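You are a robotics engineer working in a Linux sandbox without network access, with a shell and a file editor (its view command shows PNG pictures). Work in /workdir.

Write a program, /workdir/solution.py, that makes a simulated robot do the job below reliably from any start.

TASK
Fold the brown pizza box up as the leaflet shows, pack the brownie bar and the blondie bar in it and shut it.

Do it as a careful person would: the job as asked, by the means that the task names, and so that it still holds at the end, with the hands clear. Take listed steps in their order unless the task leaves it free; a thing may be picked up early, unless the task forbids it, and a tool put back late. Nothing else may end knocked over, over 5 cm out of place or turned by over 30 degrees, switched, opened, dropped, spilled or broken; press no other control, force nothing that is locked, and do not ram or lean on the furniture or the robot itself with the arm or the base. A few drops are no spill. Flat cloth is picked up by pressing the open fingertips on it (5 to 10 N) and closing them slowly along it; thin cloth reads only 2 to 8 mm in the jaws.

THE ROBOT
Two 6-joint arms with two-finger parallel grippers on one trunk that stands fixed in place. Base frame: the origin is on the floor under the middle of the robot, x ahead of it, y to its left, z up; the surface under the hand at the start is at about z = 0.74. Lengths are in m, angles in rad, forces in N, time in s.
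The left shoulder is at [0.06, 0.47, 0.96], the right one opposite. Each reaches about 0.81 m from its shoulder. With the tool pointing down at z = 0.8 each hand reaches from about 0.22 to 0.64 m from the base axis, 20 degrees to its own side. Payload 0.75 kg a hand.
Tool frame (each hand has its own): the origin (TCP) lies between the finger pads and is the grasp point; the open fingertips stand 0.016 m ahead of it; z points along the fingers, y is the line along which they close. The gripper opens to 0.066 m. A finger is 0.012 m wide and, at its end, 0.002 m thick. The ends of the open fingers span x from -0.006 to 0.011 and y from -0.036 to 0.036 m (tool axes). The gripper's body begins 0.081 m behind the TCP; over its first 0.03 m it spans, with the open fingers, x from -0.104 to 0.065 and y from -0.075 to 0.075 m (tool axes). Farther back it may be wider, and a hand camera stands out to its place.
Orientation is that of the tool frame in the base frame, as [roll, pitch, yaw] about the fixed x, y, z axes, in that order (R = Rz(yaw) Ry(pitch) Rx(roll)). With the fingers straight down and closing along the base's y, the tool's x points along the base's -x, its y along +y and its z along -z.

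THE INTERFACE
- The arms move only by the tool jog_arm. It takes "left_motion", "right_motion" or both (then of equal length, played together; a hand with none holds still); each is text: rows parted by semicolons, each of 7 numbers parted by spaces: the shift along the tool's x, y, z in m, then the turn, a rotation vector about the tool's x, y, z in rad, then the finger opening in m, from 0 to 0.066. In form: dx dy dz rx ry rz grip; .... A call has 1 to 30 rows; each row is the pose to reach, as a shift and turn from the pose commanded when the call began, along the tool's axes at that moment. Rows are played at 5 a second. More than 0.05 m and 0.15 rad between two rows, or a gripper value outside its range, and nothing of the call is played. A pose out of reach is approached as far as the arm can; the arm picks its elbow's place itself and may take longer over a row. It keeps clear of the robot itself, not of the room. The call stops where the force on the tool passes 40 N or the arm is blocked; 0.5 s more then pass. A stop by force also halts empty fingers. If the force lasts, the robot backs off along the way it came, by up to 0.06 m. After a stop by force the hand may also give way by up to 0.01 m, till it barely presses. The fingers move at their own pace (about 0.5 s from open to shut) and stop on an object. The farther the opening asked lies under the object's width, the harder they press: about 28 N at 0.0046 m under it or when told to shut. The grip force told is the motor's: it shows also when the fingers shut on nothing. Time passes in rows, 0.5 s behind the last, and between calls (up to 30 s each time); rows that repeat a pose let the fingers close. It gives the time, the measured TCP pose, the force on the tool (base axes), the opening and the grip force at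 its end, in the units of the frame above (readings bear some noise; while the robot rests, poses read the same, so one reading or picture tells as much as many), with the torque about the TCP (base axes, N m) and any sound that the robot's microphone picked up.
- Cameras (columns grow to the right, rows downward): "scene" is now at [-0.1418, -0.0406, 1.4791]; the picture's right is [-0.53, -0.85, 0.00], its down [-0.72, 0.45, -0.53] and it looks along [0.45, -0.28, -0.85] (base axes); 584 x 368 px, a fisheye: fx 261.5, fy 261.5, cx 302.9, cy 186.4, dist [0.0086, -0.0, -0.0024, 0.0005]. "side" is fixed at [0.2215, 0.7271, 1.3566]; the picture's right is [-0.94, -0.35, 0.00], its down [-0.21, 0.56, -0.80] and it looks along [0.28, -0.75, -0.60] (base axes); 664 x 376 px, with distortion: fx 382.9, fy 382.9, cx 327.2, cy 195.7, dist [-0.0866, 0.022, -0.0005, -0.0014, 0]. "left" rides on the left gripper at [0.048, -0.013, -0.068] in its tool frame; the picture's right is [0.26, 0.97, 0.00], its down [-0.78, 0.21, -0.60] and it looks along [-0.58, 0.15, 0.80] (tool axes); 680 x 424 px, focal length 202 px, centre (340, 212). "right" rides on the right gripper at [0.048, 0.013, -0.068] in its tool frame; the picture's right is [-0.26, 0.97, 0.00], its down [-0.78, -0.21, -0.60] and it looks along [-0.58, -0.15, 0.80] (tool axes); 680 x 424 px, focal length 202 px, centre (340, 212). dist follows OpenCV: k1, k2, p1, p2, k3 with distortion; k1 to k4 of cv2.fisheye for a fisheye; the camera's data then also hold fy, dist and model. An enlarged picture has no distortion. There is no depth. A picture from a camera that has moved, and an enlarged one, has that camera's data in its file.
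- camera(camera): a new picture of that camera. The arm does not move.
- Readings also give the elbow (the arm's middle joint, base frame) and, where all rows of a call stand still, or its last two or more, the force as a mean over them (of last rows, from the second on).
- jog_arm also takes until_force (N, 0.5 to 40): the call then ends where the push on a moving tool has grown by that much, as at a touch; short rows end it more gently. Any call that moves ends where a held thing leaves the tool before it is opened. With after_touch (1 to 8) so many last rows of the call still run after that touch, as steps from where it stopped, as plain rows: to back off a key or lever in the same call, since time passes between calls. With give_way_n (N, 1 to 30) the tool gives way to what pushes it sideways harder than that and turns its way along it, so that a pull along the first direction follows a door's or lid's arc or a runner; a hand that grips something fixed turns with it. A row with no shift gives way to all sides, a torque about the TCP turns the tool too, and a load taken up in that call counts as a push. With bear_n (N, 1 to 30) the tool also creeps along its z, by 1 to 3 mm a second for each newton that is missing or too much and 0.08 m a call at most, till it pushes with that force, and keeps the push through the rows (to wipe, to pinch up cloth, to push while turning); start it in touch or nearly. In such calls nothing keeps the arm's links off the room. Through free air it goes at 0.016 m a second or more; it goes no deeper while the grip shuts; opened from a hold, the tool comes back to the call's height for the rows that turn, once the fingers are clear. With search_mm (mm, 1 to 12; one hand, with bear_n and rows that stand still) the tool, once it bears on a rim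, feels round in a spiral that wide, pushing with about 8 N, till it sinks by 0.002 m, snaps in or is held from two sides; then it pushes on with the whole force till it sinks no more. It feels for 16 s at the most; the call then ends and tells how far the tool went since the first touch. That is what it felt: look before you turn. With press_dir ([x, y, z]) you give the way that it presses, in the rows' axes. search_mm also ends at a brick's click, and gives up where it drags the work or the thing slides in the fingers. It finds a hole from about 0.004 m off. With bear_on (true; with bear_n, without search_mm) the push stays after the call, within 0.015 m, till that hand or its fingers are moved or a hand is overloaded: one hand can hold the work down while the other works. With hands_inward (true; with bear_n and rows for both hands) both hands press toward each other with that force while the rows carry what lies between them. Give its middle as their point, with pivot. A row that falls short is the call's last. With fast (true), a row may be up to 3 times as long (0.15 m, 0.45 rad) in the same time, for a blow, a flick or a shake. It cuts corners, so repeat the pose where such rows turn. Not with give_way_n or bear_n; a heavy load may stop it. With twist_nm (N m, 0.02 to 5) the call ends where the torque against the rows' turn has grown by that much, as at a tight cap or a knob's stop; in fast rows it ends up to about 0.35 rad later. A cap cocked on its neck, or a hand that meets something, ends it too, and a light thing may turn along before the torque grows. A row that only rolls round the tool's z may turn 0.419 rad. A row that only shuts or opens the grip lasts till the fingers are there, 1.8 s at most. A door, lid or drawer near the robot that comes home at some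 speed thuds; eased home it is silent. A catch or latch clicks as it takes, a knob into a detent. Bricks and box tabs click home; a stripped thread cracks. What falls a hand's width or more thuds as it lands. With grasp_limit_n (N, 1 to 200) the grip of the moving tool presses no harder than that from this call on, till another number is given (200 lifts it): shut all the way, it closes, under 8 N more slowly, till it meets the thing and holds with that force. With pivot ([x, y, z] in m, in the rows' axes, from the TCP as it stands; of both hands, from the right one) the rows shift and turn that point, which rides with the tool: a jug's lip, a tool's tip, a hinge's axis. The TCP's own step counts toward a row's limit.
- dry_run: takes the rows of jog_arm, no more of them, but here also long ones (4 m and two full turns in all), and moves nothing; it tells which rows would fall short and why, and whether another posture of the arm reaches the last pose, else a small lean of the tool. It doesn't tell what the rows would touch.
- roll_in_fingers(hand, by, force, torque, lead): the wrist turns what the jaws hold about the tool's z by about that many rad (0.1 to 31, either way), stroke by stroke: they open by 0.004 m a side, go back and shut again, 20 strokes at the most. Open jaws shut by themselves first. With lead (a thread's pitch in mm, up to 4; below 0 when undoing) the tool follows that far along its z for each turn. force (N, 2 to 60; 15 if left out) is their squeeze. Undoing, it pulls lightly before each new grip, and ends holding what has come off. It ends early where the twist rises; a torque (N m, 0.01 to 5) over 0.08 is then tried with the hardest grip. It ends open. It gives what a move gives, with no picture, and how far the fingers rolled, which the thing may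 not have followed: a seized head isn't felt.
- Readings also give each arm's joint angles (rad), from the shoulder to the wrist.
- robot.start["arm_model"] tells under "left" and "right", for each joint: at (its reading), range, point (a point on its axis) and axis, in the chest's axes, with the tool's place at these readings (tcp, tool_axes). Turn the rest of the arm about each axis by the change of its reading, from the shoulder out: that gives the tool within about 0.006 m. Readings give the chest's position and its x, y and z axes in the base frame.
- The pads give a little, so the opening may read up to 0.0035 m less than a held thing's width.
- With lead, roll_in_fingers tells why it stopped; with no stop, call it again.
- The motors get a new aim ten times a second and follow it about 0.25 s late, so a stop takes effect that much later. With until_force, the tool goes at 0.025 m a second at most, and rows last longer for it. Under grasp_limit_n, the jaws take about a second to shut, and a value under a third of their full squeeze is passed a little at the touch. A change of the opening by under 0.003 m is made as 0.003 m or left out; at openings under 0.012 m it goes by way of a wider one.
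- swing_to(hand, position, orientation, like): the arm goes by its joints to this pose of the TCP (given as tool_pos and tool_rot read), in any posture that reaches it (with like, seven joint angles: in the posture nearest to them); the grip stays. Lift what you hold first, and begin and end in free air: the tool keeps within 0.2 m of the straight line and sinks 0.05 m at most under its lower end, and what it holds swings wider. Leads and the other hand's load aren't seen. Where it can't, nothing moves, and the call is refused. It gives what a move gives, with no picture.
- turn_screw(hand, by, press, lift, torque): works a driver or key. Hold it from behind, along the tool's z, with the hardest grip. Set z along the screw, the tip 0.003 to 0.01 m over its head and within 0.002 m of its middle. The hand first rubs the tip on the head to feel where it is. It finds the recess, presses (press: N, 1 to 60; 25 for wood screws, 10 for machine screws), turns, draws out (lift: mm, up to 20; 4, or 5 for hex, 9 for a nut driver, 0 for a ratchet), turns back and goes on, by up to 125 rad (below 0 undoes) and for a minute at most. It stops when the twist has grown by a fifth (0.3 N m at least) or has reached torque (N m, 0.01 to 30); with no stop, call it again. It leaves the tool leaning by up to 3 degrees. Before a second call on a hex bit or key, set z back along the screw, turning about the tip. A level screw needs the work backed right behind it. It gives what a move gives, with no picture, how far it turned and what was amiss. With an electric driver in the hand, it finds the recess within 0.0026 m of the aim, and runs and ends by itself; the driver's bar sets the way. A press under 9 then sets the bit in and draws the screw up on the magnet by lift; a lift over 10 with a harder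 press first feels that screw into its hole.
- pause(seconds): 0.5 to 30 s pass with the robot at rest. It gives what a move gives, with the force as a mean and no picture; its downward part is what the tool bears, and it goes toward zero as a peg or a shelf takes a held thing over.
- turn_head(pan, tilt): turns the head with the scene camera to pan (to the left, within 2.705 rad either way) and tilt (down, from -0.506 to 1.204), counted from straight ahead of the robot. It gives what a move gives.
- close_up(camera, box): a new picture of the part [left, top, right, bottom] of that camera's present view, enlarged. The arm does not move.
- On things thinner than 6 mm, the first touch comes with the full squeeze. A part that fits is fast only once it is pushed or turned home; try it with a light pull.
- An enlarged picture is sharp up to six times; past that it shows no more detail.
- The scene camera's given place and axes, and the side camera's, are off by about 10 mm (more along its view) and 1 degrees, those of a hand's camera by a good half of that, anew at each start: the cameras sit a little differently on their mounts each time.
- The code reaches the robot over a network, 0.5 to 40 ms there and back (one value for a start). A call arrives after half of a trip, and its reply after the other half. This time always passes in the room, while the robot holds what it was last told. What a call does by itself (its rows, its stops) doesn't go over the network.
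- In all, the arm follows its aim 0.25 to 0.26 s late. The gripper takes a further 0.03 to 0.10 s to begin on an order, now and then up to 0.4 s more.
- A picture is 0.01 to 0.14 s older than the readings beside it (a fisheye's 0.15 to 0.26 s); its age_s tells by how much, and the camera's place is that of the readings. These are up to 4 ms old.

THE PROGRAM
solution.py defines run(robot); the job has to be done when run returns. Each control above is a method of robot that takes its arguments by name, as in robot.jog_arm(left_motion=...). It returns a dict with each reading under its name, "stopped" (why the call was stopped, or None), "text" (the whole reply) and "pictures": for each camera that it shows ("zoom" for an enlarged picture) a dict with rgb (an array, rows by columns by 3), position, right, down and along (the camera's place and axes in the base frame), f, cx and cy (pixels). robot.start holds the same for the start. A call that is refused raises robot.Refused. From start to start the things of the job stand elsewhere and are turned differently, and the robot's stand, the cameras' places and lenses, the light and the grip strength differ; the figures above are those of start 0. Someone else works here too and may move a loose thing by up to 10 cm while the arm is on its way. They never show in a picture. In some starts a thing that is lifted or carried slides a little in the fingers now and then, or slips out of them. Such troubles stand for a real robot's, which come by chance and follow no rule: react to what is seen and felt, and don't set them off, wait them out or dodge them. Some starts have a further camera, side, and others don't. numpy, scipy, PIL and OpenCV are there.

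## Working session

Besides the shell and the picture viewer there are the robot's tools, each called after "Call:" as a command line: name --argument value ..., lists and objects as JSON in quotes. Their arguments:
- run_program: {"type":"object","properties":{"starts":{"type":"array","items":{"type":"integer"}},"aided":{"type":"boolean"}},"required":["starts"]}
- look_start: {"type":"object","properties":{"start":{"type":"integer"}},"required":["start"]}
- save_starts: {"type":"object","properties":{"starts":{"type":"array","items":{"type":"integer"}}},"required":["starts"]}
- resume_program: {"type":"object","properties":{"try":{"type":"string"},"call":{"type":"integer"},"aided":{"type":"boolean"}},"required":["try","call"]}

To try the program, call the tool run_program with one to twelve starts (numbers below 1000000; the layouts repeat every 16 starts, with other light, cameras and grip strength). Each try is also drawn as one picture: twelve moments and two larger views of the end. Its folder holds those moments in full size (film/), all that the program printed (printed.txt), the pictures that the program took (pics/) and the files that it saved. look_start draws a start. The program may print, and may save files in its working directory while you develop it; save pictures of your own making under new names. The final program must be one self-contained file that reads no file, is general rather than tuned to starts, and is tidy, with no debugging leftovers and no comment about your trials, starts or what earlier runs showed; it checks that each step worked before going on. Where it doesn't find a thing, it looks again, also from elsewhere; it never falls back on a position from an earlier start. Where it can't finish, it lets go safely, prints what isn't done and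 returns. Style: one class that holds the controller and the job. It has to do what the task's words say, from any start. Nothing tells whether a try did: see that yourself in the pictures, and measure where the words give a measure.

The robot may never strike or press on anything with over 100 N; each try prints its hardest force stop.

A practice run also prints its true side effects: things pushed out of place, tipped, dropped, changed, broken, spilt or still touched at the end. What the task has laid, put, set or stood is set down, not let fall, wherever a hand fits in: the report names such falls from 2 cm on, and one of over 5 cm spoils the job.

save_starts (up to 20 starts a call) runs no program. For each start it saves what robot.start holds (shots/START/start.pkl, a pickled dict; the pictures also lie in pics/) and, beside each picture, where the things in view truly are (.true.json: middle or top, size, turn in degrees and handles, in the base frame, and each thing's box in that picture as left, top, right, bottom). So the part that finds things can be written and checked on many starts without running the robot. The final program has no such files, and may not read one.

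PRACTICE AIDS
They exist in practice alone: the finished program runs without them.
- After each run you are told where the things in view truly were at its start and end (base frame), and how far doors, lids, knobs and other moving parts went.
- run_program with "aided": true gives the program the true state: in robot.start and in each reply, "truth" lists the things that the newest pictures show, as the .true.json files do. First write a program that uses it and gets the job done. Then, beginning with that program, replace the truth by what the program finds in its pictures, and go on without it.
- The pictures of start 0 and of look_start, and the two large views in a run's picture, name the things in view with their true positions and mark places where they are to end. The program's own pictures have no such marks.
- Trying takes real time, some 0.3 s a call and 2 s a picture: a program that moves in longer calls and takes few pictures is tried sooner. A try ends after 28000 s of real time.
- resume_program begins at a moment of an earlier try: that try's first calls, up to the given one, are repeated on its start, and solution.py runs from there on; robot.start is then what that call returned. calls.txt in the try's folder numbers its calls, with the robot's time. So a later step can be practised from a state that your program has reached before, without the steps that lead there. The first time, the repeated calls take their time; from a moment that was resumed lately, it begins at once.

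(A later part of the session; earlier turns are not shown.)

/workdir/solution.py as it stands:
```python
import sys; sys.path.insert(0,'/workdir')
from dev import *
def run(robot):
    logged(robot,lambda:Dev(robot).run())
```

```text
truly, at the end (base frame, m): brown pizza box middle [0.41, -0.034, 0.741], turned 10.0 degrees; brownie bar middle [0.403, 0.008, 0.752], turned -170.0 degrees; brown pizza box inside top [0.41, -0.033, 0.742], turned 10.0 degrees; blondie bar middle [0.418, -0.065, 0.752], turned 10.0 degrees; brown pizza box left front ear middle [0.366, -0.136, 0.767], turned to 89.6 degrees (shut 90.0, open 0.0); brown pizza box wall top middle [0.427, -0.125, 0.793], turned to 87.2 degrees (shut 90.0, open 0.0); brown pizza box front wall middle [0.427, -0.127, 0.767], turned to 89.5 degrees (shut 90.0, open 0.0); brown pizza box inner wall middle [0.426, -0.122, 0.768], turned to 92.0 degrees (shut 90.0, open 0.0); brown pizza box lid flap middle [0.426, -0.12, 0.769], turned to 89.7 degrees (shut 90.0, open 0.0); brown pizza box right front ear middle [0.488, -0.113, 0.767], turned to 89.6 degrees (shut 90.0, open 0.0); brown pizza box left lid wing middle [0.324, -0.05, 0.771], turned to 91.5 degrees (shut 90.0, open 0.0); brown pizza box left side middle [0.32, -0.05, 0.767], turned to 89.3 degrees (shut 90.0, open 0.0); brown pizza box back wall middle [0.393, 0.059, 0.767], turned to 90.0 degrees (shut 90.0, open 0.0); brown pizza box left back ear middle [0.331, 0.045, 0.767], turned to 89.6 degrees (shut 90.0, open 0.0); brown pizza box lid middle [0.409, -0.03, 0.792], turned to 90.6 degrees (shut 90.0, open 0.0); brown pizza box right back ear middle [0.456, 0.069, 0.767], turned to 89.6 degrees (shut 90.0, open 0.0)
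truly, parts that move: brown pizza box left side turns from 90 (shut) to 0 (open) degrees: 0 at the start, 0 to 142.1 on the way, 89.3 at the end; brown pizza box back wall turns from 90 (shut) to 0 (open) degrees: -0 at the start, -0.6 to 90.5 on the way, 90 at the end; brown pizza box left back ear turns from 90 (shut) to 0 (open) degrees: 0 at the start, -9.3 to 149.8 on the way, 89.6 at the end; brown pizza box front wall turns from 90 (shut) to 0 (open) degrees: -0 at the start, -0.1 to 93 on the way, 89.5 at the end; brown pizza box left front ear turns from 90 (shut) to 0 (open) degrees: -0 at the start, -9.3 to 134.9 on the way, 89.6 at the end; brown pizza box right side turns from 90 (shut) to 0 (open) degrees: 0 at the start, 0 to 141 on the way, 89.2 at the end; brown pizza box right back ear turns from 90 (shut) to 0 (open) degrees: 0 at the start, -6.8 to 151.2 on the way, 89.6 at the end; brown pizza box wall top turns from 90 (shut) to 0 (open) degrees: -0 at the start, -0 to 89.3 on the way, 87.2 at the end
0 setbacks

start 150: the program ran to its end; ended at 843 s after 393 calls; force stops 0; side effects: none; picture: runs/086_start150/film.png
truly, at the start (base frame, m): brown pizza box middle [0.323, 0.017, 0.741], turned -20.0 degrees; brownie bar middle [0.306, -0.319, 0.75], turned 12.0 degrees; brown pizza box inside top [0.324, 0.019, 0.742], turned -20.0 degrees; blondie bar middle [0.463, -0.345, 0.75], turned 21.0 degrees; brown pizza box right side middle [0.433, -0.023, 0.741], turned to 0.0 degrees (shut 90.0, open 0.0); brown pizza box front wall middle [0.281, -0.096, 0.741], turned to -0.0 degrees (shut 90.0, open 0.0); brown pizza box back wall middle [0.365, 0.131, 0.741], turned to -0.0 degrees (shut 90.0, open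 0.0); brown pizza box right front ear middle [0.39, -0.137, 0.741], turned to -0.0 degrees (shut 90.0, open 0.0); brown pizza box wall top middle [0.271, -0.122, 0.741], turned to -0.0 degrees (shut 90.0, open 0.0); brown pizza box left side middle [0.213, 0.058, 0.741], turned to 0.0 degrees (shut 90.0, open 0.0); brown pizza box right back ear middle [0.474, 0.089, 0.741], turned to 0.0 degrees (shut 90.0, open 0.0); brown pizza box inner wall middle [0.262, -0.149, 0.741], turned to -0.0 degrees (shut 90.0, open 0.0); brown pizza box left front ear middle [0.172, -0.056, 0.741], turned to -0.0 degrees (shut 90.0, open 0.0); brown pizza box left back ear middle [0.255, 0.171, 0.741], turned to 0.0 degrees (shut 90.0, open 0.0); brown pizza box lid middle [0.406, 0.24, 0.741], turned to 0.0 degrees (shut 90.0, open 0.0); brown pizza box right lid wing middle [0.509, 0.206, 0.741], turned to 0.0 degrees (shut 90.0, open 0.0)
truly, at the end (base frame, m): brown pizza box middle [0.401, -0.049, 0.741], turned 11.0 degrees; brownie bar middle [0.399, -0.005, 0.752], turned 11.0 degrees; brown pizza box inside top [0.401, -0.048, 0.742], turned 11.0 degrees; blondie bar middle [0.409, -0.078, 0.752], turned 11.0 degrees; brown pizza box left front ear middle [0.358, -0.151, 0.767], turned to 89.6 degrees (shut 90.0, open 0.0); brown pizza box wall top middle [0.419, -0.14, 0.793], turned to 85.9 degrees (shut 90.0, open 0.0); brown pizza box front wall middle [0.419, -0.142, 0.767], turned to 89.5 degrees (shut 90.0, open 0.0); brown pizza box inner wall middle [0.418, -0.137, 0.768], turned to 93.3 degrees (shut 90.0, open 0.0); brown pizza box lid flap middle [0.418, -0.134, 0.766], turned to 88.2 degrees (shut 90.0, open 0.0); brown pizza box right front ear middle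 [0.48, -0.128, 0.767], turned to 89.6 degrees (shut 90.0, open 0.0); brown pizza box left lid wing middle [0.316, -0.064, 0.769], turned to 90.6 degrees (shut 90.0, open 0.0); brown pizza box left side middle [0.312, -0.066, 0.767], turned to 89.4 degrees (shut 90.0, open 0.0); brown pizza box lid middle [0.401, -0.045, 0.79], turned to 92.0 degrees (shut 90.0, open 0.0); brown pizza box back wall middle [0.384, 0.044, 0.767], turned to 89.6 degrees (shut 90.0, open 0.0); brown pizza box left back ear middle [0.322, 0.03, 0.767], turned to 89.6 degrees (shut 90.0, open 0.0); brown pizza box right back ear middle [0.447, 0.054, 0.767], turned to 89.6 degrees (shut 90.0, open 0.0)
truly, parts that move: brown pizza box right side turns from 90 (shut) to 0 (open) degrees: 0 at the start, 0 to 143.2 on the way, 89.3 at the end; brown pizza box front wall turns from 90 (shut) to 0 (open) degrees: -0 at the start, -0.2 to 91.9 on the way, 89.5 at the end; brown pizza box back wall turns from 90 (shut) to 0 (open) degrees: -0 at the start, -0.6 to 90.5 on the way, 89.6 at the end; brown pizza box right front ear turns from 90 (shut) to 0 (open) degrees: -0 at the start, -11.2 to 134.5 on the way, 89.6 at the end; brown pizza box wall top turns from 90 (shut) to 0 (open) degrees: -0 at the start, -0 to 90.4 on the way, 85.9 at the end; brown pizza box left side turns from 90 (shut) to 0 (open) degrees: 0 at the start, 0 to 142 on the way, 89.4 at the end; brown pizza box right back ear turns from 90 (shut) to 0 (open) degrees: 0 at the start, -11.2 to 150.9 on the way, 89.6 at the end; brown pizza box inner wall turns from 90 (shut) to 0 (open) degrees: -0 at the start, -0.1 to 131.5 on the way, 93.3 at the end
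0 setbacks

start 151: the program ran to its end; ended at 851 s after 400 calls; force stops 0; side effects: none; picture: runs/086_start151/film.png
truly, at the start (base frame, m): brown pizza box middle [0.388, 0.051, 0.741], turned 32.0 degrees; brownie bar middle [0.291, -0.314, 0.75], turned 18.0 degrees; brown pizza box inside top [0.388, 0.052, 0.742], turned 32.0 degrees; blondie bar middle [0.513, -0.29, 0.75], turned 16.0 degrees; brown pizza box left side middle [0.29, -0.012, 0.741], turned to 0.0 degrees (shut 90.0, open 0.0); brown pizza box front wall middle [0.453, -0.051, 0.741], turned to -0.0 degrees (shut 90.0, open 0.0); brown pizza box left front ear middle [0.355, -0.114, 0.741], turned to -0.0 degrees (shut 90.0, open 0.0); brown pizza box wall top middle [0.468, -0.075, 0.741], turned to -0.0 degrees (shut 90.0, open 0.0); brown pizza box back wall middle [0.324, 0.153, 0.741], turned to -0.0 degrees (shut 90.0, open 0.0); brown pizza box left back ear middle [0.225, 0.09, 0.741], turned to 0.0 degrees (shut 90.0, open 0.0); brown pizza box inner wall middle [0.483, -0.098, 0.741], turned to -0.0 degrees (shut 90.0, open 0.0); brown pizza box right side middle [0.487, 0.114, 0.741], turned to 0.0 degrees (shut 90.0, open 0.0); brown pizza box right front ear middle [0.552, 0.011, 0.741], turned to -0.0 degrees (shut 90.0, open 0.0); brown pizza box right back ear middle [0.422, 0.215, 0.741], turned to 0.0 degrees (shut 90.0, open 0.0); brown pizza box lid middle [0.261, 0.252, 0.741], turned to 0.0 degrees (shut 90.0, open 0.0); brown pizza box left lid wing middle [0.167, 0.197, 0.741], turned to 0.0 degrees (shut 90.0, open 0.0)
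truly, at the end (base frame, m): brown pizza box middle [0.408, -0.042, 0.741], turned 9.0 degrees; brownie bar middle [0.405, 0.002, 0.752], turned 9.0 degrees; brown pizza box inside top [0.408, -0.04, 0.742], turned 9.0 degrees; blondie bar middle [0.411, -0.07, 0.752], turned 9.0 degrees; brown pizza box left front ear middle [0.362, -0.143, 0.767], turned to 89.6 degrees (shut 90.0, open 0.0); brown pizza box wall top middle [0.423, -0.133, 0.793], turned to 86.7 degrees (shut 90.0, open 0.0); brown pizza box front wall middle [0.424, -0.135, 0.767], turned to 89.5 degrees (shut 90.0, open 0.0); brown pizza box inner wall middle [0.423, -0.13, 0.768], turned to 92.5 degrees (shut 90.0, open 0.0); brown pizza box lid flap middle [0.422, -0.127, 0.767], turned to 86.4 degrees (shut 90.0, open 0.0); brown pizza box right front ear middle [0.484, -0.122, 0.767], turned to 89.6 degrees (shut 90.0, open 0.0); brown pizza box left side middle [0.318, -0.057, 0.767], turned to 89.4 degrees (shut 90.0, open 0.0); brown pizza box left lid wing middle [0.322, -0.054, 0.77], turned to 91.1 degrees (shut 90.0, open 0.0); brown pizza box back wall middle [0.392, 0.053, 0.767], turned to 87.8 degrees (shut 90.0, open 0.0); brown pizza box lid middle [0.407, -0.036, 0.791], turned to 93.5 degrees (shut 90.0, open 0.0); brown pizza box left back ear middle [0.33, 0.039, 0.767], turned to 89.5 degrees (shut 90.0, open 0.0); brown pizza box right back ear middle [0.455, 0.06, 0.767], turned to 89.5 degrees (shut 90.0, open 0.0)
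truly, parts that move: brown pizza box left side turns from 90 (shut) to 0 (open) degrees: 0 at the start, 0 to 142.6 on the way, 89.4 at the end; brown pizza box front wall turns from 90 (shut) to 0 (open) degrees: -0 at the start, -0.2 to 95.1 on the way, 89.5 at the end; brown pizza box left front ear turns from 90 (shut) to 0 (open) degrees: -0 at the start, -10 to 134.5 on the way, 89.6 at the end; brown pizza box wall top turns from 90 (shut) to 0 (open) degrees: -0 at the start, -0 to 92.7 on the way, 86.7 at the end; brown pizza box back wall turns from 90 (shut) to 0 (open) degrees: -0 at the start, -0.8 to 90.5 on the way, 87.8 at the end; brown pizza box left back ear turns from 90 (shut) to 0 (open) degrees: 0 at the start, -10 to 149.9 on the way, 89.5 at the end; brown pizza box inner wall turns from 90 (shut) to 0 (open) degrees: -0 at the start, -0.1 to 126.4 on the way, 92.5 at the end; brown pizza box right side turns from 90 (shut) to 0 (open) degrees: 0 at the start, 0 to 141.4 on the way, 89.5 at the end
0 setbacks

start 152: the program ran to its end; ended at 849 s after 399 calls; force stops 0; side effects: none; picture: runs/086_start152/film.png
truly, at the start (base frame, m): brown pizza box middle [0.431, 0.024, 0.741], turned 6.0 degrees; brownie bar middle [0.35, -0.322, 0.75], turned 3.0 degrees; brown pizza box inside top [0.431, 0.025, 0.742], turned 6.0 degrees; blondie bar middle [0.568, -0.339, 0.75], turned 27.0 degrees; brown pizza box left side middle [0.314, 0.012, 0.741], turned to 0.0 degrees (shut 90.0, open 0.0); brown pizza box left back ear middle [0.303, 0.132, 0.741], turned to 0.0 degrees (shut 90.0, open 0.0); brown pizza box left front ear middle [0.327, -0.109, 0.741], turned to -0.0 degrees (shut 90.0, open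 0.0); brown pizza box back wall middle [0.419, 0.144, 0.741], turned to -0.0 degrees (shut 90.0, open 0.0); brown pizza box front wall middle [0.443, -0.096, 0.741], turned to -0.0 degrees (shut 90.0, open 0.0); brown pizza box wall top middle [0.445, -0.125, 0.741], turned to -0.0 degrees (shut 90.0, open 0.0); brown pizza box inner wall middle [0.448, -0.153, 0.741], turned to -0.0 degrees (shut 90.0, open 0.0); brown pizza box left lid wing middle [0.3, 0.254, 0.741], turned to 0.0 degrees (shut 90.0, open 0.0); brown pizza box right side middle [0.548, 0.035, 0.741], turned to 0.0 degrees (shut 90.0, open 0.0); brown pizza box lid middle [0.408, 0.26, 0.741], turned to 0.0 degrees (shut 90.0, open 0.0); brown pizza box right back ear middle [0.536, 0.154, 0.741], turned to 0.0 degrees (shut 90.0, open 0.0); brown pizza box right front ear middle [0.559, -0.086, 0.741], turned to -0.0 degrees (shut 90.0, open 0.0)
truly, at the end (base frame, m): brown pizza box middle [0.41, -0.039, 0.741], turned 9.0 degrees; brownie bar middle [0.41, 0.002, 0.752], turned 9.0 degrees; brown pizza box inside top [0.41, -0.038, 0.742], turned 9.0 degrees; blondie bar middle [0.421, -0.069, 0.752], turned 8.0 degrees; brown pizza box left front ear middle [0.363, -0.14, 0.767], turned to 89.6 degrees (shut 90.0, open 0.0); brown pizza box wall top middle [0.425, -0.13, 0.793], turned to 87.4 degrees (shut 90.0, open 0.0); brown pizza box front wall middle [0.425, -0.133, 0.767], turned to 89.5 degrees (shut 90.0, open 0.0); brown pizza box inner wall middle [0.424, -0.128, 0.768], turned to 91.8 degrees (shut 90.0, open 0.0); brown pizza box lid flap middle [0.424, -0.124, 0.77], turned to 88.0 degrees (shut 90.0, open 0.0); brown pizza box right front ear middle [0.486, -0.121, 0.767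], turned to 89.6 degrees (shut 90.0, open 0.0); brown pizza box left lid wing middle [0.324, -0.051, 0.772], turned to 91.7 degrees (shut 90.0, open 0.0); brown pizza box left side middle [0.32, -0.053, 0.767], turned to 89.4 degrees (shut 90.0, open 0.0); brown pizza box back wall middle [0.396, 0.055, 0.767], turned to 88.4 degrees (shut 90.0, open 0.0); brown pizza box left back ear middle [0.333, 0.043, 0.767], turned to 89.5 degrees (shut 90.0, open 0.0); brown pizza box lid middle [0.41, -0.034, 0.792], turned to 92.0 degrees (shut 90.0, open 0.0); brown pizza box right back ear middle [0.459, 0.062, 0.767], turned to 89.5 degrees (shut 90.0, open 0.0)
truly, parts that move: brown pizza box left side turns from 90 (shut) to 0 (open) degrees: 0 at the start, 0 to 143.1 on the way, 89.4 at the end; brown pizza box left back ear turns from 90 (shut) to 0 (open) degrees: 0 at the start, -9.9 to 148.8 on the way, 89.5 at the end; brown pizza box left front ear turns from 90 (shut) to 0 (open) degrees: -0 at the start, -9.8 to 134.7 on the way, 89.6 at the end; brown pizza box back wall turns from 90 (shut) to 0 (open) degrees: -0 at the start, -0.6 to 90.5 on the way, 88.4 at the end; brown pizza box front wall turns from 90 (shut) to 0 (open) degrees: -0 at the start, -0.1 to 90.6 on the way, 89.5 at the end; brown pizza box wall top turns from 90 (shut) to 0 (open) degrees: -0 at the start, -0 to 90 on the way, 87.4 at the end; brown pizza box inner wall turns from 90 (shut) to 0 (open) degrees: -0 at the start, -0 to 128.3 on the way, 91.8 at the end; brown pizza box left lid wing turns from 90 (shut) to 0 (open) degrees: 0 at the start, 0 to 153.6 on the way, 91.7 at the end
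0 setbacks

start 153: the program ran to its end; ended at 933 s after 453 calls; force stops 0; side effects: none; picture: runs/086_start153/film.png
truly, at the start (base frame, m): brown pizza box middle [0.344, 0.151, 0.741], turned 25.0 degrees; brownie bar middle [0.497, -0.1, 0.75], turned 44.0 degrees; brown pizza box inside top [0.343, 0.152, 0.742], turned 25.0 degrees; blondie bar middle [0.635, 0.196, 0.75], turned 5.0 degrees; brown pizza box left front ear middle [0.29, -0.009, 0.741], turned to -0.0 degrees (shut 90.0, open 0.0); brown pizza box inner wall middle [0.419, -0.009, 0.741], turned to -0.0 degrees (shut 90.0, open 0.0); brown pizza box wall top middle [0.407, 0.016, 0.741], turned to -0.0 degrees (shut 90.0, open 0.0); brown pizza box front wall middle [0.395, 0.042, 0.741], turned to -0.0 degrees (shut 90.0, open 0.0); brown pizza box right back ear middle [0.398, 0.309, 0.741], turned to 0.0 degrees (shut 90.0, open 0.0); brown pizza box back wall middle [0.292, 0.26, 0.741], turned to -0.0 degrees (shut 90.0, open 0.0); brown pizza box right side middle [0.45, 0.201, 0.741], turned to 0.0 degrees (shut 90.0, open 0.0); brown pizza box left side middle [0.238, 0.101, 0.741], turned to 0.0 degrees (shut 90.0, open 0.0); brown pizza box right lid wing middle [0.339, 0.416, 0.741], turned to 0.0 degrees (shut 90.0, open 0.0); brown pizza box lid middle [0.243, 0.366, 0.741], turned to 0.0 degrees (shut 90.0, open 0.0); brown pizza box right front ear middle [0.501, 0.091, 0.741], turned to -0.0 degrees (shut 90.0, open 0.0); brown pizza box left back ear middle [0.187, 0.21, 0.741], turned to 0.0 degrees (shut 90.0, open 0.0)
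truly, at the end (base frame, m): brown pizza box middle [0.41, -0.039, 0.741], turned 9.0 degrees; brownie bar middle [0.416, -0.065, 0.752], turned 10.0 degrees; brown pizza box inside top [0.41, -0.038, 0.742], turned 9.0 degrees; blondie bar middle [0.404, -0.002, 0.752], turned 8.0 degrees; brown pizza box left front ear middle [0.363, -0.14, 0.767], turned to 89.6 degrees (shut 90.0, open 0.0); brown pizza box wall top middle [0.425, -0.131, 0.793], turned to 86.9 degrees (shut 90.0, open 0.0); leaflet middle [0.412, 0.591, 0.873], turned -46.0 degrees; brown pizza box front wall middle [0.425, -0.133, 0.767], turned to 89.5 degrees (shut 90.0, open 0.0); brown pizza box inner wall middle [0.424, -0.128, 0.768], turned to 92.3 degrees (shut 90.0, open 0.0); brown pizza box lid flap middle [0.424, -0.126, 0.769], turned to 90.0 degrees (shut 90.0, open 0.0); brown pizza box right front ear middle [0.486, -0.121, 0.767], turned to 89.6 degrees (shut 90.0, open 0.0); brown pizza box left lid wing middle [0.324, -0.054, 0.771], turned to 91.5 degrees (shut 90.0, open 0.0); brown pizza box left side middle [0.32, -0.054, 0.767], turned to 89.5 degrees (shut 90.0, open 0.0); brown pizza box back wall middle [0.395, 0.054, 0.767], turned to 90.3 degrees (shut 90.0, open 0.0); brown pizza box lid middle [0.409, -0.036, 0.792], turned to 90.3 degrees (shut 90.0, open 0.0); brown pizza box left back ear middle [0.332, 0.042, 0.767], turned to 89.8 degrees (shut 90.0, open 0.0)
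truly, parts that move: brown pizza box left front ear turns from 90 (shut) to 0 (open) degrees: -0 at the start, -9.5 to 143.5 on the way, 89.6 at the end; brown pizza box inner wall turns from 90 (shut) to 0 (open) degrees: -0 at the start, -0 to 126.4 on the way, 92.3 at the end; brown pizza box wall top turns from 90 (shut) to 0 (open) degrees: -0 at the start, -0.6 to 91.9 on the way, 86.9 at the end; brown pizza box front wall turns from 90 (shut) to 0 (open) degrees: -0 at the start, -0.2 to 90.7 on the way, 89.5 at the end; brown pizza box right back ear turns from 90 (shut) to 0 (open) degrees: 0 at the start, -11.4 to 152.2 on the way, 89.8 at the end; brown pizza box back wall turns from 90 (shut) to 0 (open) degrees: -0 at the start, -1.4 to 90.5 on the way, 90.3 at the end; brown pizza box right side turns from 90 (shut) to 0 (open) degrees: 0 at the start, 0 to 143.4 on the way, 89.2 at the end; brown pizza box left side turns from 90 (shut) to 0 (open) degrees: 0 at the start, 0 to 142.4 on the way, 89.5 at the end
0 setbacks

start 158: the program ran to its end; ended at 926 s after 451 calls; force stops 0; side effects: none; picture: runs/086_start158/film.png
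truly, at the start (base frame, m): brown pizza box middle [0.31, 0.174, 0.741], turned 39.0 degrees; brownie bar middle [0.471, -0.059, 0.75], turned 56.0 degrees; brown pizza box inside top [0.31, 0.175, 0.742], turned 39.0 degrees; blondie bar middle [0.6, 0.16, 0.75], turned 66.0 degrees; brown pizza box left front ear middle [0.297, 0.006, 0.741], turned to -0.0 degrees (shut 90.0, open 0.0); brown pizza box inner wall middle [0.423, 0.037, 0.741], turned to -0.0 degrees (shut 90.0, open 0.0); brown pizza box wall top middle [0.405, 0.058, 0.741], turned to -0.0 degrees (shut 90.0, open 0.0); leaflet middle [0.569, 0.463, 0.873], turned -43.0 degrees; brown pizza box front wall middle [0.387, 0.08, 0.741], turned to -0.0 degrees (shut 90.0, open 0.0); brown pizza box right back ear middle [0.325, 0.341, 0.741], turned to 0.0 degrees (shut 90.0, open 0.0); brown pizza box right side middle [0.401, 0.248, 0.741], turned to 0.0 degrees (shut 90.0, open 0.0); brown pizza box left side middle [0.22, 0.1, 0.741], turned to 0.0 degrees (shut 90.0, open 0.0); brown pizza box right front ear middle [0.478, 0.154, 0.741], turned to -0.0 degrees (shut 90.0, open 0.0); brown pizza box right lid wing middle [0.241, 0.429, 0.741], turned to 0.0 degrees (shut 90.0, open 0.0); brown pizza box back wall middle [0.234, 0.267, 0.741], turned to -0.0 degrees (shut 90.0, open 0.0); brown pizza box lid middle [0.16, 0.358, 0.741], turned to 0.0 degrees (shut 90.0, open 0.0)
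truly, at the end (base frame, m): brown pizza box middle [0.406, -0.048, 0.741], turned 12.0 degrees; brownie bar middle [0.42, -0.074, 0.752], turned 12.0 degrees; brown pizza box inside top [0.406, -0.047, 0.742], turned 12.0 degrees; blondie bar middle [0.399, -0.01, 0.752], turned -170.0 degrees; brown pizza box left front ear middle [0.364, -0.151, 0.767], turned to 89.6 degrees (shut 90.0, open 0.0); brown pizza box wall top middle [0.425, -0.138, 0.793], turned to 85.7 degrees (shut 90.0, open 0.0); brown pizza box front wall middle [0.425, -0.141, 0.767], turned to 89.5 degrees (shut 90.0, open 0.0); leaflet middle [0.569, 0.463, 0.873], turned -43.0 degrees; brown pizza box inner wall middle [0.424, -0.136, 0.768], turned to 93.5 degrees (shut 90.0, open 0.0); brown pizza box lid flap middle [0.424, -0.133, 0.768], turned to 89.7 degrees (shut 90.0, open 0.0); brown pizza box right front ear middle [0.486, -0.126, 0.767], turned to 89.6 degrees (shut 90.0, open 0.0); brown pizza box left lid wing middle [0.321, -0.066, 0.771], turned to 91.2 degrees (shut 90.0, open 0.0); brown pizza box left side middle [0.317, -0.066, 0.767], turned to 89.2 degrees (shut 90.0, open 0.0); brown pizza box lid middle [0.406, -0.045, 0.792], turned to 90.6 degrees (shut 90.0, open 0.0); brown pizza box back wall middle [0.387, 0.045, 0.767], turned to 90.3 degrees (shut 90.0, open 0.0); brown pizza box left back ear middle [0.325, 0.03, 0.767], turned to 89.8 degrees (shut 90.0, open 0.0)
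truly, parts that move: brown pizza box left front ear turns from 90 (shut) to 0 (open) degrees: -0 at the start, -6.4 to 135.1 on the way, 89.6 at the end; brown pizza box inner wall turns from 90 (shut) to 0 (open) degrees: -0 at the start, -0 to 128.1 on the way, 93.5 at the end; brown pizza box wall top turns from 90 (shut) to 0 (open) degrees: -0 at the start, -0 to 90 on the way, 85.7 at the end; brown pizza box front wall turns from 90 (shut) to 0 (open) degrees: -0 at the start, -0.2 to 93.9 on the way, 89.5 at the end; brown pizza box right back ear turns from 90 (shut) to 0 (open) degrees: 0 at the start, -5.1 to 151.9 on the way, 89.8 at the end; brown pizza box right side turns from 90 (shut) to 0 (open) degrees: 0 at the start, 0 to 140.3 on the way, 89.2 at the end; brown pizza box left side turns from 90 (shut) to 0 (open) degrees: 0 at the start, 0 to 143.3 on the way, 89.2 at the end; brown pizza box right front ear turns from 90 (shut) to 0 (open) degrees: -0 at the start, -5.1 to 134.8 on the way, 89.6 at the end
0 setbacks

start 159: the program ran to its end; ended at 839 s after 394 calls; force stops 0; side effects: none; picture: runs/086_start159/film.png
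truly, at the start (base frame, m): brown pizza box middle [0.461, 0.014, 0.741], turned 12.0 degrees; brownie bar middle [0.366, -0.29, 0.75], turned 5.0 degrees; brown pizza box inside top [0.46, 0.015, 0.742], turned 12.0 degrees; blondie bar middle [0.652, -0.264, 0.75], turned 9.0 degrees; brown pizza box inner wall middle [0.498, -0.159, 0.741], turned to -0.0 degrees (shut 90.0, open 0.0); brown pizza box left front ear middle [0.372, -0.13, 0.741], turned to -0.0 degrees (shut 90.0, open 0.0); brown pizza box wall top middle [0.492, -0.132, 0.741], turned to -0.0 degrees (shut 90.0, open 0.0); brown pizza box left back ear middle [0.321, 0.106, 0.741], turned to 0.0 degrees (shut 90.0, open 0.0); brown pizza box front wall middle [0.486, -0.104, 0.741], turned to -0.0 degrees (shut 90.0, open 0.0); brown pizza box left side middle [0.346, -0.011, 0.741], turned to 0.0 degrees (shut 90.0, open 0.0); brown pizza box left lid wing middle [0.303, 0.227, 0.741], turned to 0.0 degrees (shut 90.0, open 0.0); brown pizza box back wall middle [0.435, 0.132, 0.741], turned to -0.0 degrees (shut 90.0, open 0.0); brown pizza box lid middle [0.41, 0.246, 0.741], turned to 0.0 degrees (shut 90.0, open 0.0); brown pizza box right front ear middle [0.6, -0.08, 0.741], turned to -0.0 degrees (shut 90.0, open 0.0); brown pizza box right back ear middle [0.549, 0.156, 0.741], turned to 0.0 degrees (shut 90.0, open 0.0); brown pizza box right side middle [0.575, 0.039, 0.741], turned to 0.0 degrees (shut 90.0, open 0.0)
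truly, at the end (base frame, m): brown pizza box middle [0.411, -0.044, 0.741], turned 9.0 degrees; brownie bar middle [0.41, -0.002, 0.752], turned 9.0 degrees; brown pizza box inside top [0.411, -0.043, 0.742], turned 9.0 degrees; blondie bar middle [0.415, -0.075, 0.752], turned 10.0 degrees; brown pizza box wall top middle [0.426, -0.136, 0.793], turned to 85.7 degrees (shut 90.0, open 0.0); brown pizza box left front ear middle [0.364, -0.146, 0.767], turned to 89.6 degrees (shut 90.0, open 0.0); brown pizza box front wall middle [0.426, -0.138, 0.767], turned to 89.5 degrees (shut 90.0, open 0.0); brown pizza box inner wall middle [0.425, -0.133, 0.768], turned to 93.5 degrees (shut 90.0, open 0.0); brown pizza box lid flap middle [0.425, -0.131, 0.767], turned to 89.1 degrees (shut 90.0, open 0.0); brown pizza box right front ear middle [0.487, -0.126, 0.767], turned to 89.6 degrees (shut 90.0, open 0.0); brown pizza box left lid wing middle [0.325, -0.058, 0.77], turned to 91.0 degrees (shut 90.0, open 0.0); brown pizza box left side middle [0.321, -0.059, 0.767], turned to 89.3 degrees (shut 90.0, open 0.0); brown pizza box lid middle [0.41, -0.041, 0.791], turned to 91.2 degrees (shut 90.0, open 0.0); brown pizza box back wall middle [0.396, 0.049, 0.767], turned to 90.0 degrees (shut 90.0, open 0.0); brown pizza box left back ear middle [0.333, 0.037, 0.767], turned to 89.6 degrees (shut 90.0, open 0.0); brown pizza box right back ear middle [0.459, 0.057, 0.767], turned to 89.6 degrees (shut 90.0, open 0.0)
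truly, parts that move: brown pizza box inner wall turns from 90 (shut) to 0 (open) degrees: -0 at the start, -0 to 132.4 on the way, 93.5 at the end; brown pizza box left front ear turns from 90 (shut) to 0 (open) degrees: -0 at the start, -8.9 to 135.4 on the way, 89.6 at the end; brown pizza box wall top turns from 90 (shut) to 0 (open) degrees: -0 at the start, -0 to 89.7 on the way, 85.7 at the end; brown pizza box left back ear turns from 90 (shut) to 0 (open) degrees: 0 at the start, -8.9 to 148.5 on the way, 89.6 at the end; brown pizza box front wall turns from 90 (shut) to 0 (open) degrees: -0 at the start, -0.1 to 91 on the way, 89.5 at the end; brown pizza box left side turns from 90 (shut) to 0 (open) degrees: 0 at the start, 0 to 142 on the way, 89.3 at the end; brown pizza box left lid wing turns from 90 (shut) to 0 (open) degrees: 0 at the start, 0 to 152.5 on the way, 91 at the end; brown pizza box back wall turns from 90 (shut) to 0 (open) degrees: -0 at the start, -0.6 to 90.5 on the way, 90 at the end
0 setbacks
```

```bash
cd /workdir; for d in runs/086_*; do echo ${d#runs/} $(grep -h "^gripped\|^down" $d/log.txt | sed 's/^\([a-z]*\).*err \[ *\([^]]*\)\].*/\1 \2/' | awk '{printf "%s:%s ", substr($1,1,1), $4}') "| pry" $(grep -c "^level" $d/log.txt) "roll" $(grep -c "^roll" $d/log.txt) $(grep -h "^HIGH\|^MISS\|STOPPED\|LEAFLET\|TILT" $d/log.txt | cut -c1-60 | head -5 | tr '\n' ';'); done
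```

```text
086_start144 g:6.5 d:8.9 g:5.2 d:9.3 | pry 4 roll 4 HIGH 67 pry/pry_side left [-1. 5. 33.] [ -2. 0. -27.];HIGH 68 pry/pry_side left [ 0. 2. 34.] [ 0. 0. -27.];STOPPED 171 sinks/roll_inner_wall stopped in row 8 (right ha;HIGH 173 roll_inner_wall/lock_front left [-2. 2. 35.] [ 0.;
086_start145 g:7.2 d:8.2 g:5.5 d:8.7 | pry 5 roll 4 HIGH 66 pry/pry_side left [12. -2. 31.] [ -7. 0. -27.];MISS 94 note_miss/crease_side left 15;STOPPED 153 sinks/roll_inner_wall stopped in row 8 (right ha;STOPPED 155 roll_inner_wall/lock_front stopped in row 1 (rig;lag [-5.4 0.8 -0. ] FBE=87 BOX [14. -1. 0.] TILT 1;
086_start146 g:6.6 d:8.4 g:7.4 g:7.1 d:8.3 | pry 5 roll 4 HIGH 66 pry/pry_side left [ 6. 3. 32.] [ -7. 0. -27.];HIGH 67 pry/pry_side left [ 0. 2. 34.] [ -2. 0. -27.];HIGH 68 pry/pry_side left [-1. 4. 36.] [ 0. 0. -27.];HIGH 86 crease_side/raise_sides right [-4. -5. 32.] [ 0. ;HIGH 89 crease_side/raise_sides right [-4. -4. 33.] [ 0. ;
086_start147 g:7.7 d:11.4 g:10.1 d:9.6 g:10.6 d:16.2 g:4.1 d:11.3 | pry 6 roll 4 firmed [ 0. 2. 23.] [ -2.2 -93.3 51.8] top=91 inner=90 BOX;held [ -2.5 71.7 250.8] back=89 lid=9 flap=-17 NBE=90 BOX [;
086_start148 g:6.5 d:9.5 g:5.3 d:9. | pry 5 roll 4 HIGH 60 hold/pry_side left [ 4. -0. 34.] [ 0. 0. -27.];HIGH 66 pry/pry_side left [11. 1. 32.] [ -7. 0. -27.];HIGH 67 pry/pry_side left [ 5. -0. 34.] [ -2. 0. -27.];HIGH 79 pry/pry_side right [-6. -2. 34.] [ 7. 0. -27.];MISS 108 note_miss/crease_side right 15;
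086_start149 g:3.9 d:9.1 g:6.6 d:8.9 | pry 5 roll 4 HIGH 68 pry/pry_side left [-1. 4. 34.] [ 0. 0. -27.];MISS 93 note_miss/crease_side left 15;STOPPED 153 roll_inner_wall/lock_front stopped in row 1 (rig;STOPPED 154 roll_inner_wall/lock_front stopped in row 2 (rig;held [ -2. 70.3 250.5] back=90 lid=9 flap=-19 FBE=90 NBE=9;
086_start150 g:7.5 d:9.4 g:6.1 d:7.6 | pry 6 roll 4 HIGH 67 pry/pry_side left [ 5. -0. 34.] [ -2. 0. -27.];HIGH 86 crease_side/raise_sides right [-3. -1. 34.] [ 0. ;MISS 94 note_miss/crease_side left 16;MISS 108 note_miss/crease_side right 16;lift err [-16.9 34.6 -0.9] front=16 top=11 inner=41 back=2;
086_start151 g:6.2 d:7.7 g:5.8 d:8.6 | pry 5 roll 4 HIGH 96 catch/pry right [-3. -5. 33.] [ 0. 0. -27.];peak err [ 0.8 -6.1 1.1] FS=89 FFE=135 NS=83 NFE=77 BOX [-2;STOPPED 169 sinks/roll_inner_wall stopped in row 10 (right h;held [ 1.6 71.1 249.7] back=90 flap=-18 FBE=90 NBE=90 BOX ;
086_start152 g:10.8 d:14.5 g:8.8 d:11.8 | pry 7 roll 4 HIGH 92 hold/crease_side right [-4. -8. 32.] [ 0. 0. -25.;HIGH 93 crease_side/raise_sides right [-5. -8. 34.] [ 0. ;HIGH 96 crease_side/raise_sides right [-4. -7. 34.] [ 0. ;HIGH 97 crease_side/raise_sides right [-5. -8. 35.] [ 0. ;HIGH 98 crease_side/raise_sides right [-4. -7. 35.] [ 0. ;
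086_start153 g:5. d:6.8 g:10.3 d:11.7 g:8.7 d:10.4 | pry 6 roll 4 STOPPED 220 sinks/roll_inner_wall stopped in row 11 (right h;pressed 6.5 [-65.8 -91.1 54.2] top=92 inner=88 FS=89 NS=89 ;
086_start158 g:5.1 d:8.8 g:3.5 d:9.2 g:7.3 d:8. | pry 6 roll 4 HIGH 125 catch/pry right [-2. -6. 33.] [ 0. 0. -27.];HIGH 126 pry/pry_side right [-10. -8. 36.] [ 7. 0. -27.;HIGH 133 crease_side/raise_sides right [-6. -9. 32.] [ 0. ;HIGH 136 crease_side/raise_sides right [-5. -9. 32.] [ 0. ;STOPPED 198 sinks/roll_inner_wall stopped in row 10 (right h;
086_start159 g:11.2 d:14.3 g:8.4 d:9. | pry 6 roll 4 HIGH 64 catch/pry left [ 0. 2. 33.] [ 0. 0. -27.];HIGH 78 catch/pry right [-1. -3. 34.] [ 0. 0. -27.];HIGH 79 pry/pry_side right [-8. -5. 33.] [ 7. 0. -27.];HIGH 80 pry/pry_side right [-4. -6. 36.] [ 2. 0. -27.];
```

```bash
cd /workdir && python3 build.py && cp final.py final_v3.py
grep -n "note\|truth\|open(\|pickle\|# dev" solution.py | head
```

```text
1699 lines; longest 134
```

Call:
run_program --starts '[160,161,162,163,164,165,166,167,168,169,170,171]'

```text
start 160: the program ran to its end; ended at 809 s after 381 calls; force stops 0; side effects: none; picture: runs/087_start160/film.png
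truly, at the start (base frame, m): brown pizza box middle [0.379, -0.023, 0.741], turned 23.0 degrees; brownie bar middle [0.297, -0.291, 0.75], turned 17.0 degrees; brown pizza box inside top [0.379, -0.022, 0.742], turned 23.0 degrees; blondie bar middle [0.534, -0.29, 0.75], turned 3.0 degrees; brown pizza box left side middle [0.272, -0.069, 0.741], turned to 0.0 degrees (shut 90.0, open 0.0); brown pizza box left back ear middle [0.225, 0.041, 0.741], turned to 0.0 degrees (shut 90.0, open 0.0); brown pizza box back wall middle [0.331, 0.088, 0.741], turned to -0.0 degrees (shut 90.0, open 0.0); brown pizza box left front ear middle [0.32, -0.181, 0.741], turned to -0.0 degrees (shut 90.0, open 0.0); brown pizza box front wall middle [0.427, -0.134, 0.741], turned to -0.0 degrees (shut 90.0, open 0.0); brown pizza box left lid wing middle [0.184, 0.156, 0.741], turned to 0.0 degrees (shut 90.0, open 0.0); brown pizza box right side middle [0.487, 0.023, 0.741], turned to 0.0 degrees (shut 90.0, open 0.0); brown pizza box lid middle [0.285, 0.195, 0.741], turned to 0.0 degrees (shut 90.0, open 0.0); brown pizza box right back ear middle [0.439, 0.133, 0.741], turned to 0.0 degrees (shut 90.0, open 0.0); brown pizza box wall top middle [0.438, -0.16, 0.741], turned to -0.0 degrees (shut 90.0, open 0.0); brown pizza box inner wall middle [0.449, -0.186, 0.741], turned to -0.0 degrees (shut 90.0, open 0.0); brown pizza box right front ear middle [0.534, -0.088, 0.741], turned to -0.0 degrees (shut 90.0, open 0.0)
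truly, at the end (base frame, m): brown pizza box middle [0.405, -0.038, 0.741], turned 10.0 degrees; brownie bar middle [0.404, 0.004, 0.752], turned 10.0 degrees; brown pizza box inside top [0.404, -0.036, 0.742], turned 10.0 degrees; blondie bar middle [0.413, -0.068, 0.752], turned 10.0 degrees; brown pizza box left front ear middle [0.359, -0.139, 0.767], turned to 89.6 degrees (shut 90.0, open 0.0); brown pizza box wall top middle [0.42, -0.129, 0.793], turned to 86.2 degrees (shut 90.0, open 0.0); brown pizza box front wall middle [0.421, -0.131, 0.767], turned to 89.5 degrees (shut 90.0, open 0.0); brown pizza box inner wall middle [0.42, -0.126, 0.768], turned to 93.0 degrees (shut 90.0, open 0.0); brown pizza box lid flap middle [0.419, -0.123, 0.769], turned to 86.9 degrees (shut 90.0, open 0.0); brown pizza box right front ear middle [0.481, -0.118, 0.767], turned to 89.6 degrees (shut 90.0, open 0.0); brown pizza box left lid wing middle [0.318, -0.05, 0.771], turned to 90.9 degrees (shut 90.0, open 0.0); brown pizza box left side middle [0.315, -0.053, 0.767], turned to 89.4 degrees (shut 90.0, open 0.0); brown pizza box back wall middle [0.388, 0.057, 0.767], turned to 87.7 degrees (shut 90.0, open 0.0); brown pizza box left back ear middle [0.326, 0.043, 0.767], turned to 89.5 degrees (shut 90.0, open 0.0); brown pizza box lid middle [0.404, -0.032, 0.792], turned to 92.9 degrees (shut 90.0, open 0.0); brown pizza box right back ear middle [0.452, 0.064, 0.767], turned to 89.5 degrees (shut 90.0, open 0.0)
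truly, parts that move: brown pizza box left side turns from 90 (shut) to 0 (open) degrees: 0 at the start, 0 to 140.5 on the way, 89.4 at the end; brown pizza box left back ear turns from 90 (shut) to 0 (open) degrees: 0 at the start, -5.8 to 149.1 on the way, 89.5 at the end; brown pizza box back wall turns from 90 (shut) to 0 (open) degrees: -0 at the start, -0.3 to 90.5 on the way, 87.7 at the end; brown pizza box left front ear turns from 90 (shut) to 0 (open) degrees: -0 at the start, -5.8 to 134.3 on the way, 89.6 at the end; brown pizza box front wall turns from 90 (shut) to 0 (open) degrees: -0 at the start, -0.2 to 90.5 on the way, 89.5 at the end; brown pizza box left lid wing turns from 90 (shut) to 0 (open) degrees: 0 at the start, 0 to 152.3 on the way, 90.9 at the end; brown pizza box right side turns from 90 (shut) to 0 (open) degrees: 0 at the start, 0 to 143.8 on the way, 89.6 at the end; brown pizza box lid turns from 90 (shut) to 0 (open) degrees: 0 at the start, -3.2 to 92.9 on the way, 92.9 at the end

start 161: the program ran to its end; ended at 806 s after 386 calls; force stops 0; side effects: none; picture: runs/087_start161/film.png
truly, at the start (base frame, m): brown pizza box middle [0.434, 0.038, 0.741], turned 12.0 degrees; brownie bar middle [0.328, -0.312, 0.75], turned 1.0 degrees; brown pizza box inside top [0.434, 0.039, 0.742], turned 12.0 degrees; blondie bar middle [0.521, -0.363, 0.75], turned 18.0 degrees; brown pizza box left side middle [0.319, 0.014, 0.741], turned to 0.0 degrees (shut 90.0, open 0.0); brown pizza box left front ear middle [0.345, -0.105, 0.741], turned to -0.0 degrees (shut 90.0, open 0.0); brown pizza box left back ear middle [0.295, 0.131, 0.741], turned to 0.0 degrees (shut 90.0, open 0.0); brown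 pizza box front wall middle [0.459, -0.08, 0.741], turned to -0.0 degrees (shut 90.0, open 0.0); brown pizza box back wall middle [0.409, 0.156, 0.741], turned to -0.0 degrees (shut 90.0, open 0.0); brown pizza box wall top middle [0.465, -0.108, 0.741], turned to -0.0 degrees (shut 90.0, open 0.0); brown pizza box inner wall middle [0.471, -0.135, 0.741], turned to -0.0 degrees (shut 90.0, open 0.0); brown pizza box right side middle [0.548, 0.063, 0.741], turned to 0.0 degrees (shut 90.0, open 0.0); brown pizza box right front ear middle [0.573, -0.056, 0.741], turned to -0.0 degrees (shut 90.0, open 0.0); brown pizza box right back ear middle [0.523, 0.18, 0.741], turned to 0.0 degrees (shut 90.0, open 0.0); brown pizza box left lid wing middle [0.278, 0.252, 0.741], turned to 0.0 degrees (shut 90.0, open 0.0); brown pizza box lid middle [0.384, 0.271, 0.741], turned to 0.0 degrees (shut 90.0, open 0.0)
truly, at the end (base frame, m): brown pizza box middle [0.417, -0.046, 0.741], turned 10.0 degrees; brownie bar middle [0.413, -0.003, 0.752], turned 11.0 degrees; brown pizza box inside top [0.417, -0.045, 0.742], turned 10.0 degrees; blondie bar middle [0.423, -0.075, 0.752], turned 11.0 degrees; brown pizza box left front ear middle [0.372, -0.148, 0.767], turned to 89.6 degrees (shut 90.0, open 0.0); brown pizza box wall top middle [0.433, -0.137, 0.793], turned to 86.4 degrees (shut 90.0, open 0.0); brown pizza box front wall middle [0.433, -0.139, 0.767], turned to 89.5 degrees (shut 90.0, open 0.0); brown pizza box inner wall middle [0.433, -0.134, 0.768], turned to 92.8 degrees (shut 90.0, open 0.0); brown pizza box lid flap middle [0.432, -0.132, 0.765], turned to 88.1 degrees (shut 90.0, open 0.0); brown pizza box right front ear middle [0.494, -0.126, 0.767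], turned to 89.6 degrees (shut 90.0, open 0.0); brown pizza box left lid wing middle [0.331, -0.061, 0.769], turned to 90.9 degrees (shut 90.0, open 0.0); brown pizza box left side middle [0.327, -0.062, 0.767], turned to 89.4 degrees (shut 90.0, open 0.0); brown pizza box lid middle [0.416, -0.042, 0.79], turned to 92.1 degrees (shut 90.0, open 0.0); brown pizza box back wall middle [0.4, 0.047, 0.767], turned to 89.8 degrees (shut 90.0, open 0.0); brown pizza box left back ear middle [0.338, 0.034, 0.767], turned to 89.6 degrees (shut 90.0, open 0.0); brown pizza box right back ear middle [0.463, 0.056, 0.767], turned to 89.6 degrees (shut 90.0, open 0.0)
truly, parts that move: brown pizza box left side turns from 90 (shut) to 0 (open) degrees: 0 at the start, 0 to 144.5 on the way, 89.4 at the end; brown pizza box left front ear turns from 90 (shut) to 0 (open) degrees: -0 at the start, -12.5 to 134.6 on the way, 89.6 at the end; brown pizza box left back ear turns from 90 (shut) to 0 (open) degrees: 0 at the start, -12.6 to 149.4 on the way, 89.6 at the end; brown pizza box front wall turns from 90 (shut) to 0 (open) degrees: -0 at the start, -0.2 to 92.9 on the way, 89.5 at the end; brown pizza box back wall turns from 90 (shut) to 0 (open) degrees: -0 at the start, -0.1 to 90.5 on the way, 89.8 at the end; brown pizza box wall top turns from 90 (shut) to 0 (open) degrees: -0 at the start, -0 to 88.7 on the way, 86.4 at the end; brown pizza box inner wall turns from 90 (shut) to 0 (open) degrees: -0 at the start, -0 to 133.8 on the way, 92.8 at the end; brown pizza box right side turns from 90 (shut) to 0 (open) degrees: 0 at the start, 0 to 142.7 on the way, 89.3 at the end

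start 162: the program ran to its end; ended at 814 s after 386 calls; force stops 0; side effects: none; picture: runs/087_start162/film.png
truly, at the start (base frame, m): brown pizza box middle [0.359, -0.051, 0.741], turned 2.0 degrees; brownie bar middle [0.309, -0.322, 0.75], turned 11.0 degrees; brown pizza box inside top [0.359, -0.05, 0.742], turned 2.0 degrees; blondie bar middle [0.451, -0.327, 0.75], turned 1.0 degrees; brown pizza box left side middle [0.242, -0.055, 0.741], turned to 0.0 degrees (shut 90.0, open 0.0); brown pizza box left back ear middle [0.237, 0.064, 0.741], turned to 0.0 degrees (shut 90.0, open 0.0); brown pizza box back wall middle [0.354, 0.07, 0.741], turned to -0.0 degrees (shut 90.0, open 0.0); brown pizza box left front ear middle [0.247, -0.177, 0.741], turned to -0.0 degrees (shut 90.0, open 0.0); brown pizza box front wall middle [0.364, -0.171, 0.741], turned to -0.0 degrees (shut 90.0, open 0.0); brown pizza box wall top middle [0.365, -0.2, 0.741], turned to -0.0 degrees (shut 90.0, open 0.0); brown pizza box right side middle [0.476, -0.046, 0.741], turned to 0.0 degrees (shut 90.0, open 0.0); brown pizza box right back ear middle [0.471, 0.074, 0.741], turned to 0.0 degrees (shut 90.0, open 0.0); brown pizza box left lid wing middle [0.241, 0.186, 0.741], turned to 0.0 degrees (shut 90.0, open 0.0); brown pizza box inner wall middle [0.366, -0.228, 0.741], turned to -0.0 degrees (shut 90.0, open 0.0); brown pizza box lid middle [0.349, 0.187, 0.741], turned to 0.0 degrees (shut 90.0, open 0.0); brown pizza box right front ear middle [0.48, -0.168, 0.741], turned to -0.0 degrees (shut 90.0, open 0.0)
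truly, at the end (base frame, m): brown pizza box middle [0.406, -0.039, 0.741], turned 11.0 degrees; brownie bar middle [0.405, 0.007, 0.752], turned 12.0 degrees; brown pizza box inside top [0.406, -0.038, 0.742], turned 11.0 degrees; blondie bar middle [0.414, -0.069, 0.752], turned 11.0 degrees; brown pizza box left front ear middle [0.363, -0.142, 0.767], turned to 89.6 degrees (shut 90.0, open 0.0); brown pizza box wall top middle [0.424, -0.13, 0.793], turned to 85.8 degrees (shut 90.0, open 0.0); brown pizza box front wall middle [0.425, -0.132, 0.767], turned to 89.5 degrees (shut 90.0, open 0.0); brown pizza box inner wall middle [0.424, -0.127, 0.768], turned to 93.4 degrees (shut 90.0, open 0.0); brown pizza box lid flap middle [0.423, -0.125, 0.766], turned to 89.1 degrees (shut 90.0, open 0.0); brown pizza box right front ear middle [0.485, -0.117, 0.767], turned to 89.6 degrees (shut 90.0, open 0.0); brown pizza box left lid wing middle [0.321, -0.056, 0.77], turned to 91.7 degrees (shut 90.0, open 0.0); brown pizza box left side middle [0.317, -0.057, 0.767], turned to 89.3 degrees (shut 90.0, open 0.0); brown pizza box back wall middle [0.388, 0.054, 0.767], turned to 90.3 degrees (shut 90.0, open 0.0); brown pizza box lid middle [0.406, -0.036, 0.791], turned to 91.2 degrees (shut 90.0, open 0.0); brown pizza box left back ear middle [0.326, 0.039, 0.767], turned to 89.8 degrees (shut 90.0, open 0.0); brown pizza box right lid wing middle [0.492, -0.022, 0.77], turned to 91.3 degrees (shut 90.0, open 0.0)
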